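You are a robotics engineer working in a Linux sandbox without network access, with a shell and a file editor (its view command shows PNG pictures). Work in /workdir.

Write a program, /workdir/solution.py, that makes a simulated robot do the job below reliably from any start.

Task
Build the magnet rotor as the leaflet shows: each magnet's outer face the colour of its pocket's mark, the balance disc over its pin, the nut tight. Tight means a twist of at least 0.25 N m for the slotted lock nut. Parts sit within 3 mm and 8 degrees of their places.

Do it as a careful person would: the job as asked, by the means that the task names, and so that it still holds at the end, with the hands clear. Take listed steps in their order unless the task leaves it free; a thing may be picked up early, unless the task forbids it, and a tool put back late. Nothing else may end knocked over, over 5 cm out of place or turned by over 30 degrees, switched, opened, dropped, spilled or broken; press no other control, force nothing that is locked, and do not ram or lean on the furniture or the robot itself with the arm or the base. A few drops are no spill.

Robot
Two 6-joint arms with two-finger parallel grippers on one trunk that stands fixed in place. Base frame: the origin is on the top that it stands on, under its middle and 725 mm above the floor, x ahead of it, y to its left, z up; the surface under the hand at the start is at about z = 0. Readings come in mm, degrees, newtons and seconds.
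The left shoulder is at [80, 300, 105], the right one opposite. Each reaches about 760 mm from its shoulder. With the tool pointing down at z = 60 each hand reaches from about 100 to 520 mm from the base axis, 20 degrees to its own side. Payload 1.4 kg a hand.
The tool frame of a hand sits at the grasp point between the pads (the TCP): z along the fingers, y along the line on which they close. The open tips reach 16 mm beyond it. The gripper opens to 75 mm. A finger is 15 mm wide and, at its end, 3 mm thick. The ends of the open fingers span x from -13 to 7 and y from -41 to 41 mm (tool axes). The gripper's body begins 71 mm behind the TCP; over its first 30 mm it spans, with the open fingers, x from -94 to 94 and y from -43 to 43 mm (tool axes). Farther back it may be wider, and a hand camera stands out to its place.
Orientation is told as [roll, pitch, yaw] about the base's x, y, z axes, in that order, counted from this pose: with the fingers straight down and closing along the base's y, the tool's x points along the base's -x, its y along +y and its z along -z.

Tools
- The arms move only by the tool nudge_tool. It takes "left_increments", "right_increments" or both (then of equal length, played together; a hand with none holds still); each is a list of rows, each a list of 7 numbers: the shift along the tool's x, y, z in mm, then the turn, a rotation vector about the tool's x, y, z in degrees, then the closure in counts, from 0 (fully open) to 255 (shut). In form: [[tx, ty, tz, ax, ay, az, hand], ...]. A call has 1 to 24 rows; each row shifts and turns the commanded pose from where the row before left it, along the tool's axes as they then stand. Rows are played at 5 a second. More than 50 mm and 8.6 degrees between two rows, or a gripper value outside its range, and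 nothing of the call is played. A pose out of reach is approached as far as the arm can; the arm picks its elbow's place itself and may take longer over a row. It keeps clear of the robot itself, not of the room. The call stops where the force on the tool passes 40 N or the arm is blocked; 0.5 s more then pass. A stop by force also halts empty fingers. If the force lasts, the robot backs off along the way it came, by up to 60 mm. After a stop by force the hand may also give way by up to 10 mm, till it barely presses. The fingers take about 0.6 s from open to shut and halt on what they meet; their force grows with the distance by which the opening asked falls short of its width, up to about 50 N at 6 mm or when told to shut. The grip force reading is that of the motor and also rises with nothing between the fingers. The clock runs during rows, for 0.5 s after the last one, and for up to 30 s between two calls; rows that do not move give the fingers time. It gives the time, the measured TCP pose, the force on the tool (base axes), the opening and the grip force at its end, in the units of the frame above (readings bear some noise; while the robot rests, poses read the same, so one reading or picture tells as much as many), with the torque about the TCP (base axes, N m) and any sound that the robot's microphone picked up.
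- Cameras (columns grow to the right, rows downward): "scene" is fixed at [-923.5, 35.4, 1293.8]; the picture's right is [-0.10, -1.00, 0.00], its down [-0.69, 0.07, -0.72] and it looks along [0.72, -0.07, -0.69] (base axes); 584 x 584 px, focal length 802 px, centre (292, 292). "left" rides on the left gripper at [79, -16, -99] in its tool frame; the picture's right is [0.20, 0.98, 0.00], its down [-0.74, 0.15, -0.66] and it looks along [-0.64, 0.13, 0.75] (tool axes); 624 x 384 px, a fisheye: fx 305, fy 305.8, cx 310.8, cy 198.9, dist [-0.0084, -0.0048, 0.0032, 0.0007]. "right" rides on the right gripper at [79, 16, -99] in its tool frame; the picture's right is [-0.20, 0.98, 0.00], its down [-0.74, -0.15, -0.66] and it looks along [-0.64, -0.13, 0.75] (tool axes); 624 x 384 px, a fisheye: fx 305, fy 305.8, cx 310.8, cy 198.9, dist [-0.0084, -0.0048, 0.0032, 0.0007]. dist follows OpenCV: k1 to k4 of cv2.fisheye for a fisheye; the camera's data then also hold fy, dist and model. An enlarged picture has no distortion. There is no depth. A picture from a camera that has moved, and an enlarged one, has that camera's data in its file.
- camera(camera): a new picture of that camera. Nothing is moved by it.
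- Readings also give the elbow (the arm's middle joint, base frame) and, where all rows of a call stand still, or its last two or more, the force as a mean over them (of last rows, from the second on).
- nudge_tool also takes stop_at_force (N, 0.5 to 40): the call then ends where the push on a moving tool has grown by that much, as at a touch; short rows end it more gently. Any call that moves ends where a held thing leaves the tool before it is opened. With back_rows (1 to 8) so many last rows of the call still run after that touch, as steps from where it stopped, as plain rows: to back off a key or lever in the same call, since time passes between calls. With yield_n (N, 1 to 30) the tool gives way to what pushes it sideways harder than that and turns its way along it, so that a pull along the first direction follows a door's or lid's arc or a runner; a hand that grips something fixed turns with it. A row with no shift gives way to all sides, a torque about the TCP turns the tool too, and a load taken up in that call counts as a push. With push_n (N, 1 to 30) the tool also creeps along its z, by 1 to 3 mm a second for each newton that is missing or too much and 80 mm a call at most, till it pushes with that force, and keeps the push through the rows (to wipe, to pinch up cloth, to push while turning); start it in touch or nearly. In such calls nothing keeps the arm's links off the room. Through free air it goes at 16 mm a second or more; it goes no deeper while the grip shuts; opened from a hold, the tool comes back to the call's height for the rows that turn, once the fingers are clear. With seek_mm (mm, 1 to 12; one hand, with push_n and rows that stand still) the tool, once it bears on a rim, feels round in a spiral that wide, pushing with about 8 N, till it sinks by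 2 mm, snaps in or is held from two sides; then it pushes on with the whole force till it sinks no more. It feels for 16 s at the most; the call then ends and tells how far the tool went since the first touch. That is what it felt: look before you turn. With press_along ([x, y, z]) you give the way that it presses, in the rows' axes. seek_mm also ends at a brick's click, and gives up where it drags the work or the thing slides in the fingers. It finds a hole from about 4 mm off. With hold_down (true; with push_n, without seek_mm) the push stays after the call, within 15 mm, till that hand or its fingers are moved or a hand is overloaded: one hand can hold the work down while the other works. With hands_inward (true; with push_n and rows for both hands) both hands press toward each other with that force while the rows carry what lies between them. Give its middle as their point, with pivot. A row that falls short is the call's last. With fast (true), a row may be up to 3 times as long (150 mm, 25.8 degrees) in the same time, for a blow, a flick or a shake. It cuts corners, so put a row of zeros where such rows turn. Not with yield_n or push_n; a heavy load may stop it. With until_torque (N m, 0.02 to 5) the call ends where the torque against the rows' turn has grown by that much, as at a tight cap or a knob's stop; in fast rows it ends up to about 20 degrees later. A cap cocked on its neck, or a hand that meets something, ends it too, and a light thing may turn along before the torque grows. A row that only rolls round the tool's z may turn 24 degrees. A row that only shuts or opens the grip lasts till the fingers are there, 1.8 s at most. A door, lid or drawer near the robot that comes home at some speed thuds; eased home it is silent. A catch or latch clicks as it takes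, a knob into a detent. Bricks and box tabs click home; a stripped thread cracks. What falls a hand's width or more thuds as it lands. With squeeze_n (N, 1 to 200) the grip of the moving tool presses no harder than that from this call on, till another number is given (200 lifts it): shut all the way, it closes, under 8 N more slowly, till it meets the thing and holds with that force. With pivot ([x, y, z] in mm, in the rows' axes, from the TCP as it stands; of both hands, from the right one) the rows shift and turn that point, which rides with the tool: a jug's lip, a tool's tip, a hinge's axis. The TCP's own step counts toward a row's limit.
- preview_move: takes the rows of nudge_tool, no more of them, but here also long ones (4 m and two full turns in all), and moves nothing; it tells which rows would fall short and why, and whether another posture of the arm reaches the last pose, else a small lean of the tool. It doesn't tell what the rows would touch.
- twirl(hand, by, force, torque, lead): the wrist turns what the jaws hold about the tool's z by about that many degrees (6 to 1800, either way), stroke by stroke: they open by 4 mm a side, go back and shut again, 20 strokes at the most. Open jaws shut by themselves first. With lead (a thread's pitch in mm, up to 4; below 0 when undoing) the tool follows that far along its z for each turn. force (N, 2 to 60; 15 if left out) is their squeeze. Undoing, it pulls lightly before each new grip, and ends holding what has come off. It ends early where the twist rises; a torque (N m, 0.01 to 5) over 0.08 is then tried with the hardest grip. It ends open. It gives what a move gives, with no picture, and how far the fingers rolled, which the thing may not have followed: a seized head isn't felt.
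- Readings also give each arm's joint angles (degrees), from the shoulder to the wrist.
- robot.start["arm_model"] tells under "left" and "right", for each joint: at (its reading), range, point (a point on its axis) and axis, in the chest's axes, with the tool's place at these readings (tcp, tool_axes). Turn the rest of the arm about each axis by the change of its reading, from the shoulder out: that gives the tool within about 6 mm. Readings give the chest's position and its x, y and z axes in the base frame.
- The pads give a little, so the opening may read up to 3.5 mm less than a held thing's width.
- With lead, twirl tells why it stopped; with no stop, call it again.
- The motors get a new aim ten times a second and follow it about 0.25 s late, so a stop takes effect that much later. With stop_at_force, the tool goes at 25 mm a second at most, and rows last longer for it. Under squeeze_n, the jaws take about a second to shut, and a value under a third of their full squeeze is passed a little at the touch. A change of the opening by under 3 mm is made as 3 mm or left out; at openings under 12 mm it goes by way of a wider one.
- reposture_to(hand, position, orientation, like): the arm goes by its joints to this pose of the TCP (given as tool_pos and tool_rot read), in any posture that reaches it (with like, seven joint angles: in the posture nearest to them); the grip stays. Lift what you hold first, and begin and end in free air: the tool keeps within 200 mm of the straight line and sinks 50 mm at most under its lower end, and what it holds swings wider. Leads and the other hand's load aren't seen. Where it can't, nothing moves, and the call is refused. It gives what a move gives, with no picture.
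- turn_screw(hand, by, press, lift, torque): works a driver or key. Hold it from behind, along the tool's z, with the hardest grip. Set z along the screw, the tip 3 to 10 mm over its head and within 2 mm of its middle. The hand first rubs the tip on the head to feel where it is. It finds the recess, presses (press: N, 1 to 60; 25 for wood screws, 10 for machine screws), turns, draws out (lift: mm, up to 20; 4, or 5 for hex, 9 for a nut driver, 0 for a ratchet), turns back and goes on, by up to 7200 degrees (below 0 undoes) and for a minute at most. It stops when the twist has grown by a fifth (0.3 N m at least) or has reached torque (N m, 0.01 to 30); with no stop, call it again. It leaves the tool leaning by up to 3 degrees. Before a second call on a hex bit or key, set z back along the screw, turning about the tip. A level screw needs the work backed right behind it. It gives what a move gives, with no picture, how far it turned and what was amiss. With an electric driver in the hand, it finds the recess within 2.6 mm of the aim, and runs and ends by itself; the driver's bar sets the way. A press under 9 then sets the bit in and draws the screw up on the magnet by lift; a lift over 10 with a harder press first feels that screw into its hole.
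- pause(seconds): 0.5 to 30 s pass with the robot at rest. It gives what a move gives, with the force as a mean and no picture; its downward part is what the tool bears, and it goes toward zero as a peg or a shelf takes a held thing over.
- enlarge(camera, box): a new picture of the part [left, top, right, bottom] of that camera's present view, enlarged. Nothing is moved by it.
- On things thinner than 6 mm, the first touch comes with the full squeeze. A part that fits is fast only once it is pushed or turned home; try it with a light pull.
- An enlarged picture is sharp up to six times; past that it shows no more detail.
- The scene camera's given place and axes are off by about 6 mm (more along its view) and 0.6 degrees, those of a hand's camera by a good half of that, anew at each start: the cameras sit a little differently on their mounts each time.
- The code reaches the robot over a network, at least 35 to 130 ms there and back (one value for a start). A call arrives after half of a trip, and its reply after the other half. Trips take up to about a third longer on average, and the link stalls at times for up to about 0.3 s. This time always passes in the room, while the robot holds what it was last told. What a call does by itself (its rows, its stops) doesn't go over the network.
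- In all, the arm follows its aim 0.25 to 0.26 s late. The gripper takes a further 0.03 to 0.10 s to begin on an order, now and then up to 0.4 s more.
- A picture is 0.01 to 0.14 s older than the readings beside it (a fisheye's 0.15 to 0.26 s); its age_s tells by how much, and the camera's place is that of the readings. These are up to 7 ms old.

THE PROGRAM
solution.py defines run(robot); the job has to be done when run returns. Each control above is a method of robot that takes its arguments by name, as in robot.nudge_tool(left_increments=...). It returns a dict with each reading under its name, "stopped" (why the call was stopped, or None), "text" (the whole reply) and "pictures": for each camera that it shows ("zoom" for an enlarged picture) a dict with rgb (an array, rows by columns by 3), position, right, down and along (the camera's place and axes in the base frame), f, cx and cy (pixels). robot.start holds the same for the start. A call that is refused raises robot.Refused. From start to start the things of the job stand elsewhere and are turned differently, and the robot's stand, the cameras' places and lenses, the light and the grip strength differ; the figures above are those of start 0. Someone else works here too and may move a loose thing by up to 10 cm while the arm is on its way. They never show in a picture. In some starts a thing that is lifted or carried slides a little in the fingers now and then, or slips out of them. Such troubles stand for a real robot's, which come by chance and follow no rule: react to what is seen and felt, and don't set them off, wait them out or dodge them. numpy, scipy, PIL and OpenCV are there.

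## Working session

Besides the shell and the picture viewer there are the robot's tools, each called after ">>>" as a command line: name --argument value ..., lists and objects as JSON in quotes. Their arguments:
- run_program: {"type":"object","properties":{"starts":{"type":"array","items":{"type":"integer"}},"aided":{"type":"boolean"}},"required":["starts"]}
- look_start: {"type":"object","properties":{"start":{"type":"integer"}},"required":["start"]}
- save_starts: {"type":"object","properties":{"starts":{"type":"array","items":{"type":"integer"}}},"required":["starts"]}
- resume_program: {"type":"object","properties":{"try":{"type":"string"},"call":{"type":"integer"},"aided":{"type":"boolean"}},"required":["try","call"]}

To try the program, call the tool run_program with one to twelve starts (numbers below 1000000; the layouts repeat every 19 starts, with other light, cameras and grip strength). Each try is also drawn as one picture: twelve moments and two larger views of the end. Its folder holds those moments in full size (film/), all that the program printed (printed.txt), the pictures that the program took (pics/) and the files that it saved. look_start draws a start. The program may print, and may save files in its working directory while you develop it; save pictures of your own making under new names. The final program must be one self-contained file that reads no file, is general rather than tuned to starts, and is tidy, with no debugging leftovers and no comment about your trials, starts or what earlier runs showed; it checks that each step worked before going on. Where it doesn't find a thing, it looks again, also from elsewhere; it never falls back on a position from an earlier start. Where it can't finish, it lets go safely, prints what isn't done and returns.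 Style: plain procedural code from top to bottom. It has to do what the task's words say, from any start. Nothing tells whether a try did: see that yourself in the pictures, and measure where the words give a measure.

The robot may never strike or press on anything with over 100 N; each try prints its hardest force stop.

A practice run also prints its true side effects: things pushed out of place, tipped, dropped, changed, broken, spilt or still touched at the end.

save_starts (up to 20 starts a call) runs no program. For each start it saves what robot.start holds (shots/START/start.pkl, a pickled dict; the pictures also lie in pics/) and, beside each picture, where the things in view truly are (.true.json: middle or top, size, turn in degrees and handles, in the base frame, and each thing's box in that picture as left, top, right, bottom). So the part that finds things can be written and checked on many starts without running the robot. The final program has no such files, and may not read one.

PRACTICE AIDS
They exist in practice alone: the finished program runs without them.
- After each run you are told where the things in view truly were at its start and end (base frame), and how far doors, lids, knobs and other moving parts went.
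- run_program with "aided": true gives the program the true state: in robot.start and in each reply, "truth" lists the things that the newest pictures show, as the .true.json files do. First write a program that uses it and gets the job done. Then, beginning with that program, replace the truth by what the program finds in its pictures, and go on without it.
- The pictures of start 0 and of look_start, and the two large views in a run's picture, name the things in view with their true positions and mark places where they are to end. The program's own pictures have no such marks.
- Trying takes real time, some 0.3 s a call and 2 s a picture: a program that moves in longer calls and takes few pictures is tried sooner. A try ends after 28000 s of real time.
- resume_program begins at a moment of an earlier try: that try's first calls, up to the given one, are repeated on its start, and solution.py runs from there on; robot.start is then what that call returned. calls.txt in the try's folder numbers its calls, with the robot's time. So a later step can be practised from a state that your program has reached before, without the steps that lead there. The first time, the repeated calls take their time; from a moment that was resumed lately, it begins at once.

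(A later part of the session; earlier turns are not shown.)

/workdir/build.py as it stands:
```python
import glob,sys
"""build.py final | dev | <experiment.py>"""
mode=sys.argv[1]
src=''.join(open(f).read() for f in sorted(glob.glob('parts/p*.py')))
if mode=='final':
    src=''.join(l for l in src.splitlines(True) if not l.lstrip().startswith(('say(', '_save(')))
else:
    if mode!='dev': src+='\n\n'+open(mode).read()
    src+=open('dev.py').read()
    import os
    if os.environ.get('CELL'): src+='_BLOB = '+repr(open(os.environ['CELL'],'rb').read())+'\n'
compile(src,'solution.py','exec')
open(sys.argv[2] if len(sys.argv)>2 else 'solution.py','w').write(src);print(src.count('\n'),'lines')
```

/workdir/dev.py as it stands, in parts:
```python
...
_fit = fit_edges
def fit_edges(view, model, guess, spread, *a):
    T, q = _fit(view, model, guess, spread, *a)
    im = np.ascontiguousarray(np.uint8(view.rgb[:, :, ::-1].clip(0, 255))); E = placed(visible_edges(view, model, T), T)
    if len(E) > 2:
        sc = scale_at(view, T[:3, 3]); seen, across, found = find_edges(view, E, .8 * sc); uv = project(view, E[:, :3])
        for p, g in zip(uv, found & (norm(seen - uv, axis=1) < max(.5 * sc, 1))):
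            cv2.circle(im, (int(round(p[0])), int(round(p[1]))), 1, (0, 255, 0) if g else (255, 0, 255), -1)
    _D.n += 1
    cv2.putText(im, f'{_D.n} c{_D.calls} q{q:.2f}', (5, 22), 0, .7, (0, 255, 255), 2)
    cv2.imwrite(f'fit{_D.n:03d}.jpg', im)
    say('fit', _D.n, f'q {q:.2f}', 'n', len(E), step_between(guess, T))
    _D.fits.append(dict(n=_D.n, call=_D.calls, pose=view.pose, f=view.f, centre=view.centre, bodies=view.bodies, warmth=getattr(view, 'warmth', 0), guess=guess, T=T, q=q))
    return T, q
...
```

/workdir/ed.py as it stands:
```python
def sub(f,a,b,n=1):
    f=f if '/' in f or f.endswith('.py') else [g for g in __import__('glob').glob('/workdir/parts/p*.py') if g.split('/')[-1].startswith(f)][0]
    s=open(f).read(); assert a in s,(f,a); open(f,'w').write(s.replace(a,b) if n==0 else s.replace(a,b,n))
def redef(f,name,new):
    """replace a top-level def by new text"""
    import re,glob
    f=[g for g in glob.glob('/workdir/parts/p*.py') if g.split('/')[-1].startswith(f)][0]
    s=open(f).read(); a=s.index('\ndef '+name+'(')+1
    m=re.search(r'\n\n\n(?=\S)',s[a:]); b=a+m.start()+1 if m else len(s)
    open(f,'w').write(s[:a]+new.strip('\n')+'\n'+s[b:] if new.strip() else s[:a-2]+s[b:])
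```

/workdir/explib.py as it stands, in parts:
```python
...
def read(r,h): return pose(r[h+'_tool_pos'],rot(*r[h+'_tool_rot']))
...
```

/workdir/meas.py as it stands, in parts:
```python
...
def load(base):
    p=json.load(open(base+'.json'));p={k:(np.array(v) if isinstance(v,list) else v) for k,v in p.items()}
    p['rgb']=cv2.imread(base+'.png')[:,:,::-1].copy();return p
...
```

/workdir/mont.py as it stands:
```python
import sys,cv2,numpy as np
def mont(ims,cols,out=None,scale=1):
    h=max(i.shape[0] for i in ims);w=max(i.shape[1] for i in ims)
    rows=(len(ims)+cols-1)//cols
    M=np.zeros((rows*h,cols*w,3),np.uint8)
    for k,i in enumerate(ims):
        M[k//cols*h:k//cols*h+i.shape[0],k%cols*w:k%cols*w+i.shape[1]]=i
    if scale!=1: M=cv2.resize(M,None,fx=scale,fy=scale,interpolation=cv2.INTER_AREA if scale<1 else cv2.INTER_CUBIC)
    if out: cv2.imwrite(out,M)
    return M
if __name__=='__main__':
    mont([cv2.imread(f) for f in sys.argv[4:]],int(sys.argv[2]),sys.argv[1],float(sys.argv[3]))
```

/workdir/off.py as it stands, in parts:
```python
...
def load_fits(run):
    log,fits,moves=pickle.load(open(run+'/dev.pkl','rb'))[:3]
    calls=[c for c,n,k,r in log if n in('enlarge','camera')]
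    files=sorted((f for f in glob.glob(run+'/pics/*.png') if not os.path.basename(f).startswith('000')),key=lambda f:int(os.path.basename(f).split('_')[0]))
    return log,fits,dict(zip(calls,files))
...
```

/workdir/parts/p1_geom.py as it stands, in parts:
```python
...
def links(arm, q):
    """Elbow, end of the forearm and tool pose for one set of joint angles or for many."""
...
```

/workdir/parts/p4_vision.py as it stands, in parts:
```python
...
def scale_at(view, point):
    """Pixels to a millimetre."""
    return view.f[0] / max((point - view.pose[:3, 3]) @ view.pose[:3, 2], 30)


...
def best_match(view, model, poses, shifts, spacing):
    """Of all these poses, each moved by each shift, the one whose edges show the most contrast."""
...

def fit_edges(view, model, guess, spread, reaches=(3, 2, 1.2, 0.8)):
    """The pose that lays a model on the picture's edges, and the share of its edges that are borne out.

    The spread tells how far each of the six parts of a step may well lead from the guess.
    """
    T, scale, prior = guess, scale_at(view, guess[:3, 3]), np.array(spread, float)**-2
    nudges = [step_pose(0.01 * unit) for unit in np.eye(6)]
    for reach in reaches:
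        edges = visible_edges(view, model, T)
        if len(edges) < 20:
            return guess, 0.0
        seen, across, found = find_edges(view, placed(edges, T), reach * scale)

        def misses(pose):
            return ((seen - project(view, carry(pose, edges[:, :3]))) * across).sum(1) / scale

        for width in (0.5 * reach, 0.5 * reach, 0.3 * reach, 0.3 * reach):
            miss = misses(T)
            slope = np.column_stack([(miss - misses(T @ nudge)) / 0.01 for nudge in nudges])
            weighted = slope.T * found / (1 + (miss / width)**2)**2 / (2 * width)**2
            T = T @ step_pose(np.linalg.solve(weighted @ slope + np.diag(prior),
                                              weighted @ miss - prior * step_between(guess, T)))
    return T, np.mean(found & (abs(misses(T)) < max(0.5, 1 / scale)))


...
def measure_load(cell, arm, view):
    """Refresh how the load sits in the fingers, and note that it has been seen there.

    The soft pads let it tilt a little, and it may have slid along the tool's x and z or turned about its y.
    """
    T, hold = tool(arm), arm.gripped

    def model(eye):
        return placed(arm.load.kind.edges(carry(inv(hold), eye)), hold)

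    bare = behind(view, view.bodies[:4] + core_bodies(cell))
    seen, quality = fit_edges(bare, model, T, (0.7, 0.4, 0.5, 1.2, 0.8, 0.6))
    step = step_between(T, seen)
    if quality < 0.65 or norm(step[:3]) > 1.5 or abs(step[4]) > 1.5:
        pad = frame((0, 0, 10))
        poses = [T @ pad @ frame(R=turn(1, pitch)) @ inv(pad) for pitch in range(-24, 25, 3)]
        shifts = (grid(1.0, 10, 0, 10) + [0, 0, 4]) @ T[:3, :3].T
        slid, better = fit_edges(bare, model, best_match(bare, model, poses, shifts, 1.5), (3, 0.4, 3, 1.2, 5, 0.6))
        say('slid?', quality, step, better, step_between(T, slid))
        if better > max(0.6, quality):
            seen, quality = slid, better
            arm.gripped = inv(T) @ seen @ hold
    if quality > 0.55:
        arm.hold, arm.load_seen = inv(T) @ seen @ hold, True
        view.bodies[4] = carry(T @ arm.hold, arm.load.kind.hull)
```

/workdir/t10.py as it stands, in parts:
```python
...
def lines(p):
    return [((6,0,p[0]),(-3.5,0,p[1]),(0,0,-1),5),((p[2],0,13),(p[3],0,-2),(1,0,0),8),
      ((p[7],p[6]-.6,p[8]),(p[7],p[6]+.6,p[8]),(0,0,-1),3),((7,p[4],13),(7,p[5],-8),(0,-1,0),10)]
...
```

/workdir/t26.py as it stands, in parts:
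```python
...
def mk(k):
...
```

View /workdir/tmp/m.png

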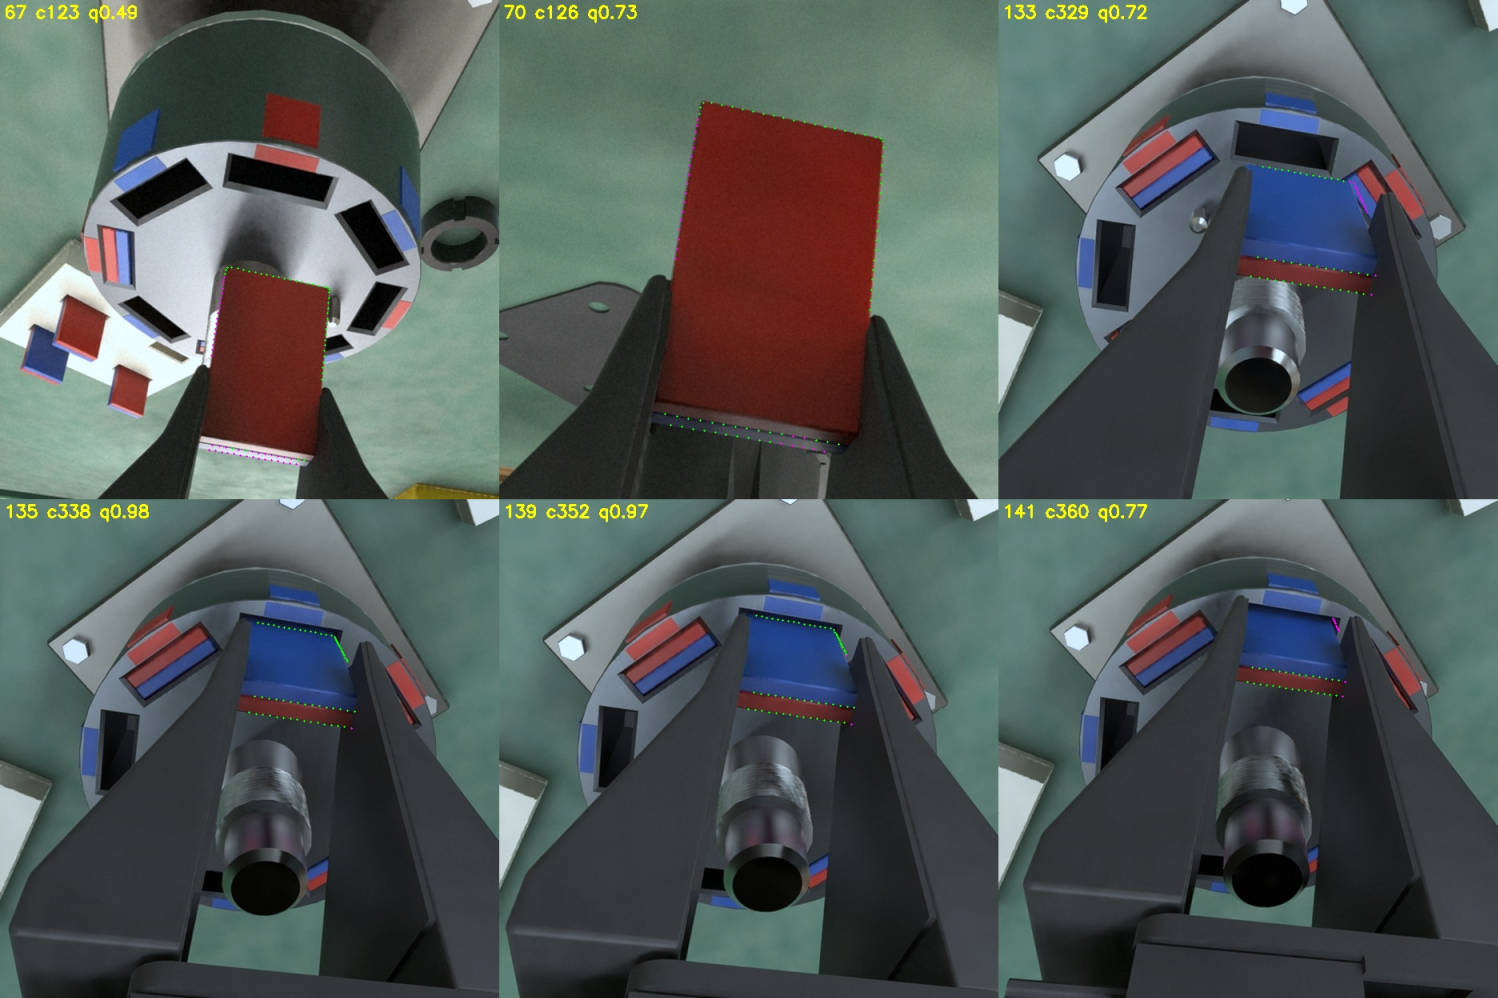

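```bash
cd /workdir && cat > t40.py <<'EOF'
from t26 import *
import re
cell=mk(0)
for run in sorted(glob.glob('runs/0[23]*_*')):
    if not os.path.exists(run+'/dev.pkl'): continue
    d=pickle.load(open(run+'/dev.pkl','rb'))
    if len(d)<3: continue
    log,fits,moves=d[:3];lines=open(run+'/dev.txt').read().split('\n')
    for i,l in enumerate(lines):
        if 'slid?' not in l: continue
        n=[float(x) for x in re.findall(r'-?\d+\.?\d*',l)]
        if n[9]<=max(.6,n[2]) or norm(n[10:13])<1.5 and abs(n[14])<2: continue
        m=[m for m in moves if m[0]<=n[0]][-1];arm=cell.arms[m[1]=='right'];T=links(arm,m[6])[2]
        nxt=[k for k in lines[i:i+4] if 'line up' in k or 'seen' in k];err=''
        if nxt:
            v=[float(x) for x in re.findall(r'-?\d+\.?\d*',nxt[0])];err=f'{nxt[0].split()[2]} off z {v[4]} true bottom {v[-2]-99} tilt {v[-3]}'
        print(run[5:],int(n[0]),m[8],n[2],n[9],'step',n[10],n[12],'pitch',n[14],'g',(-T[2,:3]).round(2),err)
EOF
python t40.py
```

```text
020_start0 240 magnet 0.27 0.93 step 2.3 -0.1 pitch -0.2 g [ 0.18 -0.03  0.98] line off z 27.8 true bottom 31.0 tilt 0.0
021_start1 149 magnet 0.29 0.97 step 2.0 -2.4 pitch 4.9 g [0.09 0.06 0.99] line off z 27.1 true bottom 29.0 tilt 7.0
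021_start1 185 magnet 0.05 0.83 step 3.1 -0.6 pitch -1.3 g [0.19 0.05 0.98] line off z 27.1 true bottom 30.0 tilt 0.0
021_start1 336 magnet 0.06 0.81 step 4.5 0.4 pitch -1.0 g [0.24 0.05 0.97] line off z 22.8 true bottom 26.0 tilt 0.0
021_start1 404 magnet 0.28 0.99 step 0.7 2.1 pitch -0.1 g [-0.21 -0.04  0.98] line off z 26.7 true bottom 29.0 tilt 1.0
021_start10 232 magnet 0.09 0.66 step 3.6 -1.2 pitch -1.3 g [0.2  0.01 0.98] line off z 30.8 true bottom 33.0 tilt 1.0
021_start14 134 magnet 0.4 0.99 step 2.8 5.7 pitch -0.6 g [0.18 0.05 0.98] line off z 19.5 true bottom 23.0 tilt 0.0
021_start14 427 balance disc 0.34 0.84 step -2.3 -1.2 pitch -0.5 g [-0.36 -0.03  0.93] line off z 13.5 true bottom 68.0 tilt 1.0
021_start14 466 balance disc 0.47 0.95 step -0.7 3.9 pitch 1.4 g [-0.3  -0.04  0.95] 
021_start14 525 lock nut 0.38 0.9 step 3.9 -2.4 pitch 2.3 g [-0.37 -0.01  0.93] line off z 21.5 true bottom 73.0 tilt 5.0
021_start3 182 magnet 0.47 0.96 step 2.9 1.0 pitch -0.5 g [0.3  0.03 0.95] line off z 26.8 true bottom 30.0 tilt 0.0
021_start3 375 magnet 0.36 0.67 step 1.0 -1.7 pitch -3.5 g [ 0.48 -0.    0.88] line off z 33.0 true bottom 36.0 tilt 0.0
021_start3 412 magnet 0.03 0.73 step -0.2 6.2 pitch -0.1 g [ 0.46 -0.02  0.89] 
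021_start3 435 magnet 0.42 0.93 step 1.9 4.0 pitch -0.9 g [ 0.46 -0.    0.89] line off z 23.7 true bottom 28.0 tilt 0.0
021_start3 659 magnet 0.22 0.69 step 2.0 -5.6 pitch -2.6 g [ 0.45 -0.    0.89] line off z 27.1 true bottom 31.0 tilt 1.0
021_start3 668 magnet 0.41 0.63 step -1.4 -0.1 pitch -22.2 g [ 0.42 -0.    0.91] line off z 3.5 true bottom 4.0 tilt 1.0
021_start3 772 magnet 0.47 0.7 step 2.6 -1.0 pitch -2.4 g [ 0.4  -0.    0.91] line off z 25.9 true bottom 28.0 tilt 179.0
026_start10 59 magnet 0.44 0.75 step 6.0 -2.6 pitch -3.3 g [0.18 0.01 0.98] line off z 28.7 true bottom 28.0 tilt 1.0
026_start3 483 balance disc 0.35 0.97 step 3.2 1.8 pitch -0.1 g [0.73 0.02 0.68] 
026_start7 378 balance disc 0.63 0.98 step 1.8 -0.2 pitch -3.0 g [ 0.1  -0.03  0.99] 
026_start7 399 balance disc 0.56 0.97 step 2.0 -0.6 pitch -3.9 g [ 0.19 -0.02  0.98] line off z -0.7 true bottom 10.0 tilt 3.0
026_start7 481 balance disc 0.52 0.96 step 1.9 0.0 pitch -3.0 g [ 0.11 -0.03  0.99] 
026_start7 521 balance disc 0.59 0.97 step 1.8 -0.5 pitch -3.8 g [ 0.11 -0.02  0.99] 
026_start7 562 balance disc 0.63 0.84 step 1.5 -1.5 pitch -3.8 g [ 0.36 -0.02  0.93] line off z -1.4 true bottom 10.0 tilt 3.0
026_start7 620 balance disc 0.44 0.96 step 1.9 0.3 pitch -3.4 g [ 0.19 -0.02  0.98] line off z -1.3 true bottom 10.0 tilt 3.0
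026_start7 665 balance disc 0.5 0.95 step 2.0 0.0 pitch -3.2 g [ 0.11 -0.03  0.99] 
026_start7 707 balance disc 0.62 0.94 step 2.0 -0.5 pitch -3.5 g [ 0.19 -0.03  0.98] line off z -1.7 true bottom 10.0 tilt 2.0
026_start7 748 balance disc 0.64 0.98 step 1.6 -0.9 pitch -3.7 g [ 0.11 -0.02  0.99] 
026_start7 868 balance disc 0.57 0.96 step 1.7 -0.3 pitch -3.6 g [ 0.11 -0.02  0.99] 
026_start7 954 balance disc 0.4 0.85 step 2.2 -0.7 pitch -3.4 g [ 0.36 -0.02  0.93] line off z -0.4 true bottom 11.0 tilt 3.0
026_start7 976 balance disc 0.51 0.98 step 2.0 -0.5 pitch -3.0 g [ 0.11 -0.03  0.99] 
026_start7 1024 balance disc 0.34 0.81 step 1.8 -0.9 pitch -3.2 g [ 0.45 -0.02  0.89] line off z 0.5 true bottom 12.0 tilt 3.0
026_start7 1044 balance disc 0.37 0.95 step 2.4 -1.3 pitch -3.2 g [ 0.2  -0.02  0.98] line off z -1.7 true bottom 9.0 tilt 3.0
026_start7 1069 balance disc 0.48 0.94 step 2.0 -0.7 pitch -3.9 g [ 0.28 -0.02  0.96] line off z 0.4 true bottom 12.0 tilt 3.0
027_start7 15 balance disc 0.13 0.79 step 6.5 9.0 pitch -4.4 g [ 0.48 -0.05  0.88] line off z 5.1 true bottom 57.0 tilt 4.0
027_start7 53 balance disc 0.47 0.95 step 1.6 0.1 pitch -3.1 g [ 0.11 -0.03  0.99] 
028_start40 172 magnet 0.62 0.94 step 7.7 8.1 pitch -4.6 g [ 0.54 -0.04  0.84] line off z 12.1 true bottom 15.0 tilt 1.0
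028_start40 202 magnet 0.27 0.76 step 3.1 1.6 pitch -0.8 g [ 0.1  -0.07  0.99] line off z 23.3 true bottom 24.0 tilt 1.0
028_start49 145 magnet 0.47 0.64 step 4.3 -3.6 pitch -6.0 g [0.52 0.04 0.85] line off z 34.0 true bottom 38.0 tilt 1.0
028_start49 154 magnet 0.63 0.72 step -1.1 -0.9 pitch 3.2 g [0.43 0.05 0.9 ] line off z 0.1 true bottom 2.0 tilt 5.0
028_start51 301 balance disc 0.85 0.9 step 2.0 -0.9 pitch 0.5 g [ 0.36 -0.02  0.93] line off z 16.8 true bottom 71.0 tilt 1.0
028_start55 329 magnet 0.15 0.72 step 1.1 -5.2 pitch -1.4 g [-0.25 -0.01  0.97] line off z 32.8 true bottom 29.0 tilt 1.0
028_start55 521 balance disc 0.65 0.9 step 0.7 0.4 pitch -3.5 g [0.22 0.01 0.98] line off z -6.6 true bottom 4.0 tilt 3.0
028_start62 681 balance disc 0.27 0.84 step 1.9 1.8 pitch -0.8 g [0.25 0.   0.97] 
030_start62 700 magnet 0.64 0.98 step 4.3 3.5 pitch -0.2 g [ 0.49 -0.    0.87] line off z -4.1 true bottom -1.0 tilt 0.0
```

```bash
cd /workdir && cat > tmp/edit5.py <<'EOF'
import sys; sys.path.insert(0,'/workdir')
from ed import *
sub('p4','def fit_edges(view, model, guess, spread, reaches=(3, 2, 1.2, 0.8)):','def fit_edges(view, model, guess, spread, reaches=(3, 2, 1.2, 0.8), start=None):')
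sub('p4','''    T, scale, prior = guess, scale_at(view, guess[:3, 3]), np.array(spread, float)**-2
''','''    T = guess if start is None else start
    scale, prior = scale_at(view, guess[:3, 3]), np.array(spread, float)**-2
''')
sub('p4','fit_edges(bare, model, best_match(bare, model, poses, shifts, 1.5), (3, 0.4, 3, 1.2, 5, 0.6))','fit_edges(bare, model, T, (3, 0.4, 3, 1.2, 5, 0.6), start=best_match(bare, model, poses, shifts, 1.5))')
sub('dev.py','''def fit_edges(view, model, guess, spread, *a):
    T, q = _fit(view, model, guess, spread, *a)''','''def fit_edges(view, model, guess, spread, *a, **k):
    T, q = _fit(view, model, guess, spread, *a, **k)''')
EOF
python tmp/edit5.py && cat > t41.py <<'EOF'
from off import *
import re
# refit the load in recorded views with the prior centred on the nominal hold
for run,n in (('runs/028_start55',132),('runs/026_start10',None),('runs/028_start40',None),('runs/028_start49',None)):
    log,fits,files=load_fits(run);F={f['n']:f for f in fits};lines=open(run+'/dev.txt').read().split('\n')
    for i,l in enumerate(lines):
        if 'slid?' in l:
            v=[float(x) for x in re.findall(r'-?\d+\.?\d*',l)]
            if v[9]>max(.6,v[2]) and norm(v[10:13])>2:
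                k=int(lines[i-1].split()[3]);print(run,l[:120],len(F[k]['bodies']))
EOF
python build.py dev
```

```text
2043 lines
```

>>> run_program --starts '[114,115,118,119,120,122,123,126,128,129,130,132]' --aided true

```text
start 114: the program ran to its end; ended at 1143 s after 669 calls; force stops 0; side effects: none; picture: runs/033_start114/film.png
truly, at the start (base frame, mm): rotor magnet middle [220.0, 29.0, 27.0], turned -63.0 degrees; rotor magnet middle [278.0, 57.0, 27.0], turned 117.0 degrees; rotor magnet middle [242.0, -14.0, 27.0], turned -63.0 degrees; rotor magnet middle [299.0, 14.0, 27.0], turned -63.0 degrees; rotor magnet middle [455.0, -235.0, 27.0], turned 128.0 degrees; rotor magnet middle [506.0, -196.0, 27.0], turned -52.0 degrees; rotor magnet middle [485.0, -273.0, 27.0], turned -52.0 degrees; rotor magnet middle [535.0, -234.0, 27.0], turned 128.0 degrees; balance disc middle [108.0, 112.0, 9.0], turned -24.0 degrees; slotted lock nut middle [534.0, -491.0, 7.0], turned 102.0 degrees; rotor core middle [332.0, -163.0, 84.0], turned -45.0 degrees; magnet holder middle [495.0, -234.0, 10.0], turned -52.0 degrees; leaflet middle [507.0, 100.0, 133.0], turned -37.0 degrees; magnet holder middle [260.0, 22.0, 10.0], turned -63.0 degrees
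truly, at the end (base frame, mm): rotor magnet middle [301.0, -194.0, 76.0], turned -135.0 degrees; rotor magnet middle [363.0, -132.0, 76.0], turned 45.0 degrees; rotor magnet middle [363.0, -193.0, 76.0], turned -45.0 degrees; rotor magnet middle [332.0, -119.0, 76.0], turned -90.0 degrees; rotor magnet middle [301.0, -132.0, 76.0], turned 135.0 degrees; rotor magnet middle [333.0, -207.0, 76.0], turned 90.0 degrees; rotor magnet middle [288.0, -163.0, 76.0], turned 0.0 degrees; rotor magnet middle [376.0, -168.0, 109.0], turned -179.0 degrees; balance disc middle [108.0, 112.0, 9.0], turned -24.0 degrees; slotted lock nut middle [534.0, -491.0, 7.0], turned 102.0 degrees; rotor core middle [332.0, -163.0, 84.0], turned -45.0 degrees
Setback: the magnet slipped out of the fingers.
Setback: the magnet slipped out of the fingers.
Setback: the magnet slipped out of the fingers.
Setback: the magnet is not where it was.
Setback: the magnet is not where it was.
Setback: the magnet sits badly in the fingers.
Setback: the magnet sits badly in the fingers.
Setback: the magnet sticks in its pocket.
Setback: the magnet sits badly in the fingers.
Setback: the magnet is not in its pocket.
Setback: no arm can handle the magnet where it is.
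Setback: no arm can handle the magnet where it is.
Not done: blue-out magnet 4, the balance disc, the lock nut.

start 115: the program ran to its end; ended at 697 s after 388 calls; force stops 0; side effects: none; picture: runs/033_start115/film.png
truly, at the start (base frame, mm): rotor magnet middle [156.0, -82.0, 27.0], turned -56.0 degrees; rotor magnet middle [209.0, -46.0, 27.0], turned 124.0 degrees; rotor magnet middle [183.0, -122.0, 27.0], turned -56.0 degrees; rotor magnet middle [236.0, -86.0, 27.0], turned -56.0 degrees; rotor magnet middle [456.0, -286.0, 27.0], turned 140.0 degrees; rotor magnet middle [497.0, -236.0, 27.0], turned -40.0 degrees; rotor magnet middle [493.0, -316.0, 27.0], turned -40.0 degrees; rotor magnet middle [534.0, -267.0, 27.0], turned 140.0 degrees; balance disc middle [171.0, 77.0, 9.0], turned 135.0 degrees; slotted lock nut middle [533.0, -448.0, 7.0], turned 9.0 degrees; magnet holder middle [495.0, -276.0, 10.0], turned -40.0 degrees; rotor core middle [332.0, -163.0, 84.0], turned -45.0 degrees; magnet holder middle [196.0, -84.0, 10.0], turned -56.0 degrees; leaflet middle [517.0, 0.0, 133.0], turned -51.0 degrees
truly, at the end (base frame, mm): rotor magnet middle [363.0, -131.0, 76.0], turned 45.0 degrees; rotor magnet middle [301.0, -132.0, 76.0], turned 135.0 degrees; rotor magnet middle [333.0, -119.0, 76.0], turned -91.0 degrees; rotor magnet middle [363.0, -194.0, 76.0], turned -45.0 degrees; rotor magnet middle [302.0, -194.0, 76.0], turned -135.0 degrees; rotor magnet middle [332.0, -207.0, 76.0], turned 91.0 degrees; rotor magnet middle [289.0, -163.0, 76.0], turned 0.0 degrees; rotor magnet middle [538.0, -262.0, 29.0], turned 139.0 degrees; balance disc middle [171.0, 77.0, 9.0], turned 135.0 degrees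; slotted lock nut middle [533.0, -448.0, 7.0], turned 9.0 degrees; rotor core middle [332.0, -163.0, 84.0], turned -45.0 degrees
Setback: the magnet slipped out of the fingers.
Setback: no arm can handle the magnet where it is.
Setback: no arm can handle the magnet where it is.
Setback: no arm can handle the magnet where it is.
Setback: no arm can handle the magnet where it is.
Setback: no arm can handle the magnet where it is.
Setback: no arm can handle the magnet where it is.
Setback: no arm can handle the magnet where it is.
Setback: no arm can handle the magnet where it is.
Setback: no arm can handle the magnet where it is.
Setback: no arm can handle the magnet where it is.
Setback: no arm can handle the magnet where it is.
Setback: no arm can handle the magnet where it is.
Not done: blue-out magnet 4, the balance disc, the lock nut.

start 118: the program ran to its end; ended at 822 s after 484 calls; force stops 0; side effects: none; picture: runs/033_start118/film.png
truly, at the start (base frame, mm): rotor magnet middle [216.0, -32.0, 27.0], turned -49.0 degrees; rotor magnet middle [264.0, 9.0, 27.0], turned 131.0 degrees; rotor magnet middle [247.0, -69.0, 27.0], turned -49.0 degrees; rotor magnet middle [296.0, -27.0, 27.0], turned -49.0 degrees; rotor magnet middle [513.0, -283.0, 27.0], turned 171.0 degrees; rotor magnet middle [522.0, -220.0, 27.0], turned -9.0 degrees; rotor magnet middle [560.0, -290.0, 27.0], turned -9.0 degrees; rotor magnet middle [570.0, -227.0, 27.0], turned 171.0 degrees; balance disc middle [131.0, 135.0, 9.0], turned -23.0 degrees; slotted lock nut middle [471.0, -457.0, 7.0], turned -1.0 degrees; rotor core middle [368.0, -198.0, 84.0], turned -45.0 degrees; magnet holder middle [541.0, -255.0, 10.0], turned -9.0 degrees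; leaflet middle [531.0, 83.0, 133.0], turned -56.0 degrees; magnet holder middle [256.0, -30.0, 10.0], turned -49.0 degrees
truly, at the end (base frame, mm): rotor magnet middle [338.0, -165.0, 76.0], turned 133.0 degrees; rotor magnet middle [366.0, -242.0, 76.0], turned 86.0 degrees; rotor magnet middle [397.0, -230.0, 76.0], turned -48.0 degrees; rotor magnet middle [335.0, -228.0, 76.0], turned -137.0 degrees; rotor magnet middle [401.0, -169.0, 76.0], turned 42.0 degrees; rotor magnet middle [370.0, -154.0, 76.0], turned -93.0 degrees; rotor magnet middle [324.0, -196.0, 76.0], turned -3.0 degrees; rotor magnet middle [412.0, -200.0, 76.0], turned 177.0 degrees; balance disc middle [367.0, -198.0, 108.0], turned -49.0 degrees; slotted lock nut middle [368.0, -198.0, 124.0], turned 27.0 degrees; rotor core middle [368.0, -198.0, 84.0], turned -48.0 degrees
The rotor is built.

start 119: the program ran to its end; ended at 875 s after 546 calls; force stops 0; side effects: none; picture: runs/033_start119/film.png
truly, at the start (base frame, mm): rotor magnet middle [203.0, -150.0, 27.0], turned -12.0 degrees; rotor magnet middle [216.0, -87.0, 27.0], turned 168.0 degrees; rotor magnet middle [250.0, -159.0, 27.0], turned -12.0 degrees; rotor magnet middle [263.0, -97.0, 27.0], turned -12.0 degrees; rotor magnet middle [534.0, -299.0, 27.0], turned 115.0 degrees; rotor magnet middle [592.0, -272.0, 27.0], turned -65.0 degrees; rotor magnet middle [554.0, -342.0, 27.0], turned -65.0 degrees; rotor magnet middle [612.0, -315.0, 27.0], turned 115.0 degrees; balance disc middle [148.0, 63.0, 9.0], turned 82.0 degrees; slotted lock nut middle [504.0, -403.0, 7.0], turned 71.0 degrees; leaflet middle [539.0, 49.0, 133.0], turned -44.0 degrees; rotor core middle [403.0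, -233.0, 84.0], turned -45.0 degrees; magnet holder middle [233.0, -123.0, 10.0], turned -12.0 degrees
truly, at the end (base frame, mm): rotor magnet middle [436.0, -204.0, 76.0], turned 42.0 degrees; rotor magnet middle [370.0, -262.0, 76.0], turned -138.0 degrees; rotor magnet middle [359.0, -231.0, 76.0], turned -3.0 degrees; rotor magnet middle [374.0, -201.0, 76.0], turned 132.0 degrees; rotor magnet middle [447.0, -235.0, 76.0], turned 177.0 degrees; rotor magnet middle [406.0, -190.0, 76.0], turned -93.0 degrees; rotor magnet middle [432.0, -266.0, 76.0], turned -48.0 degrees; rotor magnet middle [401.0, -277.0, 76.0], turned 87.0 degrees; balance disc middle [403.0, -234.0, 108.0], turned -48.0 degrees; slotted lock nut middle [403.0, -233.0, 124.0], turned 100.0 degrees; rotor core middle [403.0, -233.0, 84.0], turned -48.0 degrees
Setback: the magnet slipped out of the fingers.
The rotor is built.

start 120: the program ran to its end; ended at 859 s after 473 calls; force stops 0; side effects: none; picture: runs/033_start120/film.png
truly, at the start (base frame, mm): rotor magnet middle [118.0, -29.0, 27.0], turned -74.0 degrees; rotor magnet middle [180.0, -12.0, 27.0], turned 106.0 degrees; rotor magnet middle [131.0, -75.0, 27.0], turned -74.0 degrees; rotor magnet middle [193.0, -58.0, 27.0], turned -74.0 degrees; rotor magnet middle [392.0, -306.0, 27.0], turned 116.0 degrees; rotor magnet middle [449.0, -277.0, 27.0], turned -64.0 degrees; rotor magnet middle [414.0, -349.0, 27.0], turned -64.0 degrees; rotor magnet middle [471.0, -320.0, 27.0], turned 116.0 degrees; balance disc middle [150.0, 173.0, 9.0], turned 43.0 degrees; slotted lock nut middle [490.0, -414.0, 7.0], turned 98.0 degrees; magnet holder middle [431.0, -313.0, 10.0], turned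 -64.0 degrees; rotor core middle [297.0, -198.0, 84.0], turned -45.0 degrees; leaflet middle [444.0, -16.0, 133.0], turned -36.0 degrees; magnet holder middle [156.0, -43.0, 10.0], turned -74.0 degrees
truly, at the end (base frame, mm): rotor magnet middle [268.0, -165.0, 76.0], turned 132.0 degrees; rotor magnet middle [299.0, -154.0, 76.0], turned -93.0 degrees; rotor magnet middle [329.0, -169.0, 76.0], turned 42.0 degrees; rotor magnet middle [327.0, -231.0, 76.0], turned -48.0 degrees; rotor magnet middle [341.0, -200.0, 76.0], turned 177.0 degrees; rotor magnet middle [264.0, -227.0, 76.0], turned -139.0 degrees; rotor magnet middle [253.0, -195.0, 76.0], turned -3.0 degrees; rotor magnet middle [295.0, -242.0, 76.0], turned 87.0 degrees; balance disc middle [297.0, -198.0, 108.0], turned -48.0 degrees; slotted lock nut middle [297.0, -198.0, 124.0], turned 123.0 degrees; rotor core middle [297.0, -198.0, 84.0], turned -48.0 degrees; magnet holder middle [432.0, -315.0, 10.0], turned -64.0 degrees
Setback: the balance disc lies otherwise than thought.
The rotor is built.

start 122: the program ran to its end; ended at 964 s after 585 calls; force stops 0; side effects: none; picture: runs/033_start122/film.png
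truly, at the start (base frame, mm): rotor magnet middle [211.0, 19.0, 27.0], turned -49.0 degrees; rotor magnet middle [259.0, 60.0, 27.0], turned 131.0 degrees; rotor magnet middle [242.0, -18.0, 27.0], turned -49.0 degrees; rotor magnet middle [290.0, 24.0, 27.0], turned -49.0 degrees; rotor magnet middle [334.0, -329.0, 27.0], turned 125.0 degrees; rotor magnet middle [387.0, -292.0, 27.0], turned -55.0 degrees; rotor magnet middle [362.0, -368.0, 27.0], turned -55.0 degrees; rotor magnet middle [414.0, -332.0, 27.0], turned 125.0 degrees; balance disc middle [185.0, 200.0, 9.0], turned 144.0 degrees; slotted lock nut middle [588.0, -296.0, 7.0], turned -164.0 degrees; magnet holder middle [374.0, -330.0, 10.0], turned -55.0 degrees; rotor core middle [332.0, -163.0, 84.0], turned -45.0 degrees; leaflet middle [531.0, 121.0, 133.0], turned -41.0 degrees; magnet holder middle [250.0, 21.0, 10.0], turned -49.0 degrees
truly, at the end (base frame, mm): rotor magnet middle [335.0, -119.0, 76.0], turned -92.0 degrees; rotor magnet middle [303.0, -130.0, 76.0], turned 132.0 degrees; rotor magnet middle [288.0, -161.0, 76.0], turned -2.0 degrees; rotor magnet middle [362.0, -196.0, 76.0], turned -47.0 degrees; rotor magnet middle [330.0, -207.0, 76.0], turned 87.0 degrees; rotor magnet middle [365.0, -133.0, 76.0], turned 42.0 degrees; rotor magnet middle [299.0, -192.0, 76.0], turned -137.0 degrees; balance disc middle [332.0, -163.0, 108.0], turned -47.0 degrees; slotted lock nut middle [332.0, -163.0, 124.0], turned -138.0 degrees; magnet holder middle [374.0, -330.0, 10.0], turned -55.0 degrees; rotor core middle [332.0, -163.0, 84.0], turned -48.0 degrees
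The rotor is built.

start 123: the program ran to its end; ended at 786 s after 463 calls; force stops 0; side effects: none; picture: runs/033_start123/film.png
truly, at the start (base frame, mm): rotor magnet middle [195.0, -69.0, 27.0], turned -39.0 degrees; rotor magnet middle [235.0, -20.0, 27.0], turned 141.0 degrees; rotor magnet middle [232.0, -100.0, 27.0], turned -39.0 degrees; rotor magnet middle [272.0, -50.0, 27.0], turned -39.0 degrees; rotor magnet middle [498.0, -167.0, 27.0], turned 112.0 degrees; rotor magnet middle [557.0, -143.0, 27.0], turned -68.0 degrees; rotor magnet middle [516.0, -212.0, 27.0], turned -68.0 degrees; rotor magnet middle [575.0, -188.0, 27.0], turned 112.0 degrees; balance disc middle [153.0, 69.0, 9.0], turned 61.0 degrees; slotted lock nut middle [519.0, -348.0, 7.0], turned 119.0 degrees; rotor core middle [332.0, -163.0, 84.0], turned -45.0 degrees; magnet holder middle [537.0, -178.0, 10.0], turned -68.0 degrees; magnet holder middle [234.0, -60.0, 10.0], turned -39.0 degrees; leaflet middle [607.0, 70.0, 133.0], turned -46.0 degrees
truly, at the end (base frame, mm): rotor magnet middle [365.0, -134.0, 76.0], turned 42.0 degrees; rotor magnet middle [288.0, -160.0, 76.0], turned -4.0 degrees; rotor magnet middle [362.0, -195.0, 76.0], turned -47.0 degrees; rotor magnet middle [300.0, -192.0, 76.0], turned -138.0 degrees; rotor magnet middle [302.0, -130.0, 76.0], turned 132.0 degrees; rotor magnet middle [334.0, -119.0, 76.0], turned -94.0 degrees; rotor magnet middle [330.0, -207.0, 76.0], turned 88.0 degrees; rotor magnet middle [376.0, -165.0, 76.0], turned 177.0 degrees; balance disc middle [332.0, -163.0, 108.0], turned -48.0 degrees; slotted lock nut middle [332.0, -163.0, 124.0], turned 148.0 degrees; rotor core middle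 [332.0, -163.0, 84.0], turned -48.0 degrees
The rotor is built.

start 126: the program ran to its end; ended at 971 s after 592 calls; force stops 0; side effects: none; picture: runs/033_start126/film.png
truly, at the start (base frame, mm): rotor magnet middle [285.0, -121.0, 27.0], turned -41.0 degrees; rotor magnet middle [327.0, -72.0, 27.0], turned 139.0 degrees; rotor magnet middle [321.0, -152.0, 27.0], turned -41.0 degrees; rotor magnet middle [363.0, -104.0, 27.0], turned -41.0 degrees; rotor magnet middle [443.0, -402.0, 27.0], turned 130.0 degrees; rotor magnet middle [492.0, -360.0, 27.0], turned -50.0 degrees; rotor magnet middle [474.0, -438.0, 27.0], turned -50.0 degrees; rotor magnet middle [523.0, -397.0, 27.0], turned 130.0 degrees; balance disc middle [189.0, -7.0, 9.0], turned -151.0 degrees; slotted lock nut middle [662.0, -212.0, 7.0], turned -69.0 degrees; rotor core middle [403.0, -233.0, 84.0], turned -45.0 degrees; magnet holder middle [483.0, -399.0, 10.0], turned -50.0 degrees; magnet holder middle [324.0, -112.0, 10.0], turned -41.0 degrees; leaflet middle [513.0, 54.0, 133.0], turned -54.0 degrees
truly, at the end (base frame, mm): rotor magnet middle [447.0, -235.0, 76.0], turned 177.0 degrees; rotor magnet middle [374.0, -201.0, 76.0], turned 132.0 degrees; rotor magnet middle [405.0, -190.0, 76.0], turned -93.0 degrees; rotor magnet middle [370.0, -263.0, 76.0], turned -138.0 degrees; rotor magnet middle [436.0, -204.0, 76.0], turned 42.0 degrees; rotor magnet middle [359.0, -231.0, 76.0], turned -3.0 degrees; rotor magnet middle [432.0, -266.0, 76.0], turned -48.0 degrees; rotor magnet middle [401.0, -278.0, 76.0], turned 88.0 degrees; balance disc middle [403.0, -233.0, 108.0], turned -49.0 degrees; slotted lock nut middle [403.0,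 -233.0, 124.0], turned -161.0 degrees; rotor core middle [403.0, -233.0, 84.0], turned -48.0 degrees; magnet holder middle [483.0, -399.0, 10.0], turned -50.0 degrees
The rotor is built.

start 128: the program ran to its end; ended at 971 s after 555 calls; force stops 0; side effects: none; picture: runs/033_start128/film.png
truly, at the start (base frame, mm): rotor magnet middle [351.0, 408.0, 27.0], turned -133.0 degrees; rotor magnet middle [398.0, 365.0, 27.0], turned 47.0 degrees; rotor magnet middle [318.0, 373.0, 27.0], turned -133.0 degrees; rotor magnet middle [365.0, 330.0, 27.0], turned -133.0 degrees; rotor magnet middle [228.0, 38.0, 27.0], turned 39.0 degrees; rotor magnet middle [268.0, -12.0, 27.0], turned -141.0 degrees; rotor magnet middle [191.0, 8.0, 27.0], turned -141.0 degrees; rotor magnet middle [231.0, -42.0, 27.0], turned 39.0 degrees; balance disc middle [543.0, 480.0, 9.0], turned 62.0 degrees; slotted lock nut middle [79.0, -121.0, 7.0], turned 120.0 degrees; magnet holder middle [358.0, 369.0, 10.0], turned -133.0 degrees; rotor core middle [332.0, 163.0, 84.0], turned -135.0 degrees; oil seal middle [224.0, -371.0, 8.0], turned -21.0 degrees; oil seal middle [280.0, -427.0, 8.0], turned 62.0 degrees; magnet holder middle [229.0, -2.0, 10.0], turned -141.0 degrees; leaflet middle [586.0, 12.0, 133.0], turned -116.0 degrees
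truly, at the end (base frame, mm): rotor magnet middle [376.0, 160.0, 76.0], turned 177.0 degrees; rotor magnet middle [288.0, 165.0, 76.0], turned -3.0 degrees; rotor magnet middle [362.0, 130.0, 76.0], turned -48.0 degrees; rotor magnet middle [303.0, 195.0, 76.0], turned 132.0 degrees; rotor magnet middle [365.0, 192.0, 76.0], turned 41.0 degrees; rotor magnet middle [299.0, 133.0, 76.0], turned -139.0 degrees; rotor magnet middle [334.0, 207.0, 76.0], turned -92.0 degrees; rotor magnet middle [330.0, 119.0, 76.0], turned 87.0 degrees; balance disc middle [332.0, 163.0, 108.0], turned -138.0 degrees; slotted lock nut middle [332.0, 163.0, 124.0], turned 179.0 degrees; rotor bench stock tray middle [198.0, -453.0, 23.0], turned -135.0 degrees; oil seal middle [226.0, -480.0, 8.0], turned -132.0 degrees; oil seal middle [224.0, -371.0, 8.0], turned -21.0 degrees; oil seal middle [280.0, -427.0, 8.0], turned 62.0 degrees; oil seal middle [116.0, -478.0, 8.0], turned -49.0 degrees; oil seal middle [172.0, -534.0, 8.0], turned 34.0 degrees
The rotor is built.

start 129: the program ran to its end; ended at 957 s after 601 calls; force stops 0; side effects: none; picture: runs/033_start129/film.png
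truly, at the start (base frame, mm): rotor magnet middle [96.0, -86.0, 27.0], turned -31.0 degrees; rotor magnet middle [129.0, -31.0, 27.0], turned 149.0 degrees; rotor magnet middle [137.0, -111.0, 27.0], turned -31.0 degrees; rotor magnet middle [170.0, -56.0, 27.0], turned -31.0 degrees; rotor magnet middle [346.0, -328.0, 27.0], turned 163.0 degrees; rotor magnet middle [364.0, -267.0, 27.0], turned -17.0 degrees; rotor magnet middle [392.0, -342.0, 27.0], turned -17.0 degrees; rotor magnet middle [410.0, -281.0, 27.0], turned 163.0 degrees; balance disc middle [194.0, 165.0, 9.0], turned -107.0 degrees; slotted lock nut middle [523.0, -240.0, 7.0], turned -39.0 degrees; magnet holder middle [378.0, -305.0, 10.0], turned -17.0 degrees; rotor core middle [297.0, -127.0, 84.0], turned -45.0 degrees; leaflet middle [539.0, 87.0, 133.0], turned -43.0 degrees; magnet holder middle [133.0, -71.0, 10.0], turned -31.0 degrees
truly, at the end (base frame, mm): rotor magnet middle [330.0, -98.0, 76.0], turned 43.0 degrees; rotor magnet middle [326.0, -160.0, 76.0], turned -48.0 degrees; rotor magnet middle [253.0, -125.0, 76.0], turned -3.0 degrees; rotor magnet middle [295.0, -171.0, 76.0], turned 87.0 degrees; balance disc middle [297.0, -127.0, 108.0], turned -48.0 degrees; slotted lock nut middle [297.0, -127.0, 124.0], turned -25.0 degrees; magnet holder middle [378.0, -305.0, 10.0], turned -17.0 degrees; rotor core middle [297.0, -127.0, 84.0], turned -48.0 degrees
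Setback: the magnet slipped out of the fingers.
The rotor is built.

start 130: the program ran to its end; ended at 821 s after 490 calls; force stops 0; side effects: none; picture: runs/033_start130/film.png
truly, at the start (base frame, mm): rotor magnet middle [267.0, -120.0, 27.0], turned -19.0 degrees; rotor magnet middle [288.0, -59.0, 27.0], turned 161.0 degrees; rotor magnet middle [313.0, -135.0, 27.0], turned -19.0 degrees; rotor magnet middle [334.0, -75.0, 27.0], turned -19.0 degrees; rotor magnet middle [498.0, -368.0, 27.0], turned 159.0 degrees; rotor magnet middle [521.0, -308.0, 27.0], turned -21.0 degrees; rotor magnet middle [543.0, -385.0, 27.0], turned -21.0 degrees; rotor magnet middle [566.0, -325.0, 27.0], turned 159.0 degrees; balance disc middle [191.0, 121.0, 9.0], turned -142.0 degrees; slotted lock nut middle [266.0, -394.0, 7.0], turned 150.0 degrees; rotor core middle [403.0, -233.0, 84.0], turned -45.0 degrees; magnet holder middle [532.0, -346.0, 10.0], turned -21.0 degrees; magnet holder middle [300.0, -97.0, 10.0], turned -19.0 degrees; leaflet middle [597.0, -7.0, 133.0], turned -62.0 degrees
truly, at the end (base frame, mm): rotor magnet middle [374.0, -201.0, 76.0], turned 132.0 degrees; rotor magnet middle [401.0, -277.0, 76.0], turned 89.0 degrees; rotor magnet middle [435.0, -204.0, 76.0], turned 42.0 degrees; rotor magnet middle [406.0, -189.0, 76.0], turned -93.0 degrees; rotor magnet middle [371.0, -263.0, 76.0], turned -138.0 degrees; rotor magnet middle [432.0, -266.0, 76.0], turned -48.0 degrees; rotor magnet middle [359.0, -231.0, 76.0], turned -3.0 degrees; rotor magnet middle [447.0, -236.0, 76.0], turned 177.0 degrees; balance disc middle [403.0, -234.0, 108.0], turned -48.0 degrees; slotted lock nut middle [403.0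, -233.0, 124.0], turned 177.0 degrees; rotor core middle [403.0, -233.0, 84.0], turned -48.0 degrees
The rotor is built.

start 132: the program ran to its end; ended at 1004 s after 596 calls; force stops 0; side effects: none; picture: runs/033_start132/film.png
truly, at the start (base frame, mm): rotor magnet middle [514.0, 123.0, 27.0], turned -156.0 degrees; rotor magnet middle [539.0, 65.0, 27.0], turned 24.0 degrees; rotor magnet middle [470.0, 104.0, 27.0], turned -156.0 degrees; rotor magnet middle [495.0, 46.0, 27.0], turned -156.0 degrees; rotor magnet middle [203.0, 81.0, 27.0], turned 9.0 degrees; rotor magnet middle [213.0, 18.0, 27.0], turned -171.0 degrees; rotor magnet middle [156.0, 73.0, 27.0], turned -171.0 degrees; rotor magnet middle [166.0, 10.0, 27.0], turned 9.0 degrees; balance disc middle [677.0, 10.0, 9.0], turned 92.0 degrees; slotted lock nut middle [84.0, -81.0, 7.0], turned -85.0 degrees; leaflet middle [470.0, -320.0, 133.0], turned -161.0 degrees; rotor core middle [350.0, -20.0, 84.0], turned 180.0 degrees; magnet holder middle [504.0, 84.0, 10.0], turned -156.0 degrees; magnet holder middle [184.0, 45.0, 10.0], turned -171.0 degrees
truly, at the end (base frame, mm): rotor magnet middle [352.0, 24.0, 76.0], turned 87.0 degrees; rotor magnet middle [394.0, -22.0, 76.0], turned -3.0 degrees; rotor magnet middle [348.0, -64.0, 76.0], turned -93.0 degrees; rotor magnet middle [383.0, 10.0, 76.0], turned -138.0 degrees; rotor magnet middle [317.0, -50.0, 76.0], turned 42.0 degrees; rotor magnet middle [306.0, -18.0, 76.0], turned 177.0 degrees; rotor magnet middle [380.0, -53.0, 76.0], turned 132.0 degrees; rotor magnet middle [321.0, 13.0, 76.0], turned -48.0 degrees; balance disc middle [350.0, -20.0, 108.0], turned 178.0 degrees; slotted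 lock nut middle [350.0, -20.0, 124.0], turned 168.0 degrees; leaflet middle [470.0, -320.0, 133.0], turned -161.0 degrees
Setback: the balance disc does not show on the shaft.
The rotor is built.
```

```bash
cd /workdir && grep -E "SETBACK|pick|pairs|fetch|identify|stage|put down|slid" runs/033_start115/dev.txt | tail -42 | head -22 | cut -c1-200; ls runs/033_start115/*.pkl; grep -n identify runs/033_start115/dev.txt | tail -3; ls runs/033_start115/film
```

```text
[210 386] fetch 31.00 22.00 22.00
[210 386] pick magnet left [202.7 -51.    4.5] lean 30 width 26.00
[220 416] slid? 0.65 [-0.5  0.1 -0.2 -0.6 -0.2  0.1] 0.65 [-0.4  0.1 -0.3 -0.6 -0.4  0.1]
[246 444] pairs [(0, 3, 48), (1, 5, 44), (2, 1, 43), (3, 7, 0)]
[246 444] fetch 29.50 28.00 28.00
[246 444] pick magnet right [ 488.8 -316.5    4.5] lean 10 width 26.00
[276 492] pairs [(0, 5, 45), (1, 1, 42), (2, 7, 0)]
[276 492] fetch 29.50 25.25 25.00
[276 492] pick magnet right [ 489.6 -234.8    4.5] lean 20 width 26.00
[342 584] pairs [(0, 1, 42), (1, 7, 0)]
[342 584] fetch 31.00 26.50 22.54
[342 584] pick magnet right [ 176.2 -121.     4.5] lean -10 width 26.00
[385 644] pairs [(0, 7, 0)]
[385 644] fetch 0.00 23.78 0.00
[385 644] SETBACK no arm can handle the magnet where it is
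[386 661] pairs [(0, 7, 0)]
[386 661] fetch 0.00 23.78 0.00
[386 661] SETBACK no arm can handle the magnet where it is
[386 661] pairs [(0, 7, 1)]
[386 661] fetch 0.00 23.78 0.00
[386 661] SETBACK no arm can handle the magnet where it is
[386 661] pairs [(0, 7, 5)]
runs/033_start115/cell100.pkl
runs/033_start115/cell141.pkl
runs/033_start115/cell209.pkl
runs/033_start115/cell246.pkl
runs/033_start115/cell276.pkl
runs/033_start115/cell342.pkl
runs/033_start115/cell385.pkl
runs/033_start115/cell388.pkl
runs/033_start115/cell48.pkl
runs/033_start115/cell54.pkl
runs/033_start115/dev.pkl
214:[162 282] identify magnet 0.42 [ 519.5 -276.2   10.9] [-0.  1.  0.] [([538.0, -262.0, 29.0], 139.0, 48, [5.0, 54.0])]
216:[163 282] identify magnet 0.68 [ 489.2 -235.4    5.1] [ 0. -0.  1.] [([497.0, -237.0, 27.0], -40.0, 0, [5.0, 50.0])]
220:[166 293] identify magnet 0.83 [ 526.5 -270.1   16.3] [-0.1  1.  -0. ] [([538.0, -262.0, 29.0], 139.0, 48, [5.0, 54.0])]
00_0s.png
01_24s.png
02_66s.png
03_105s.png
04_140s.png
05_176s.png
06_221s.png
07_282s.png
08_358s.png
09_478s.png
10_590s.png
11_697s.png
```

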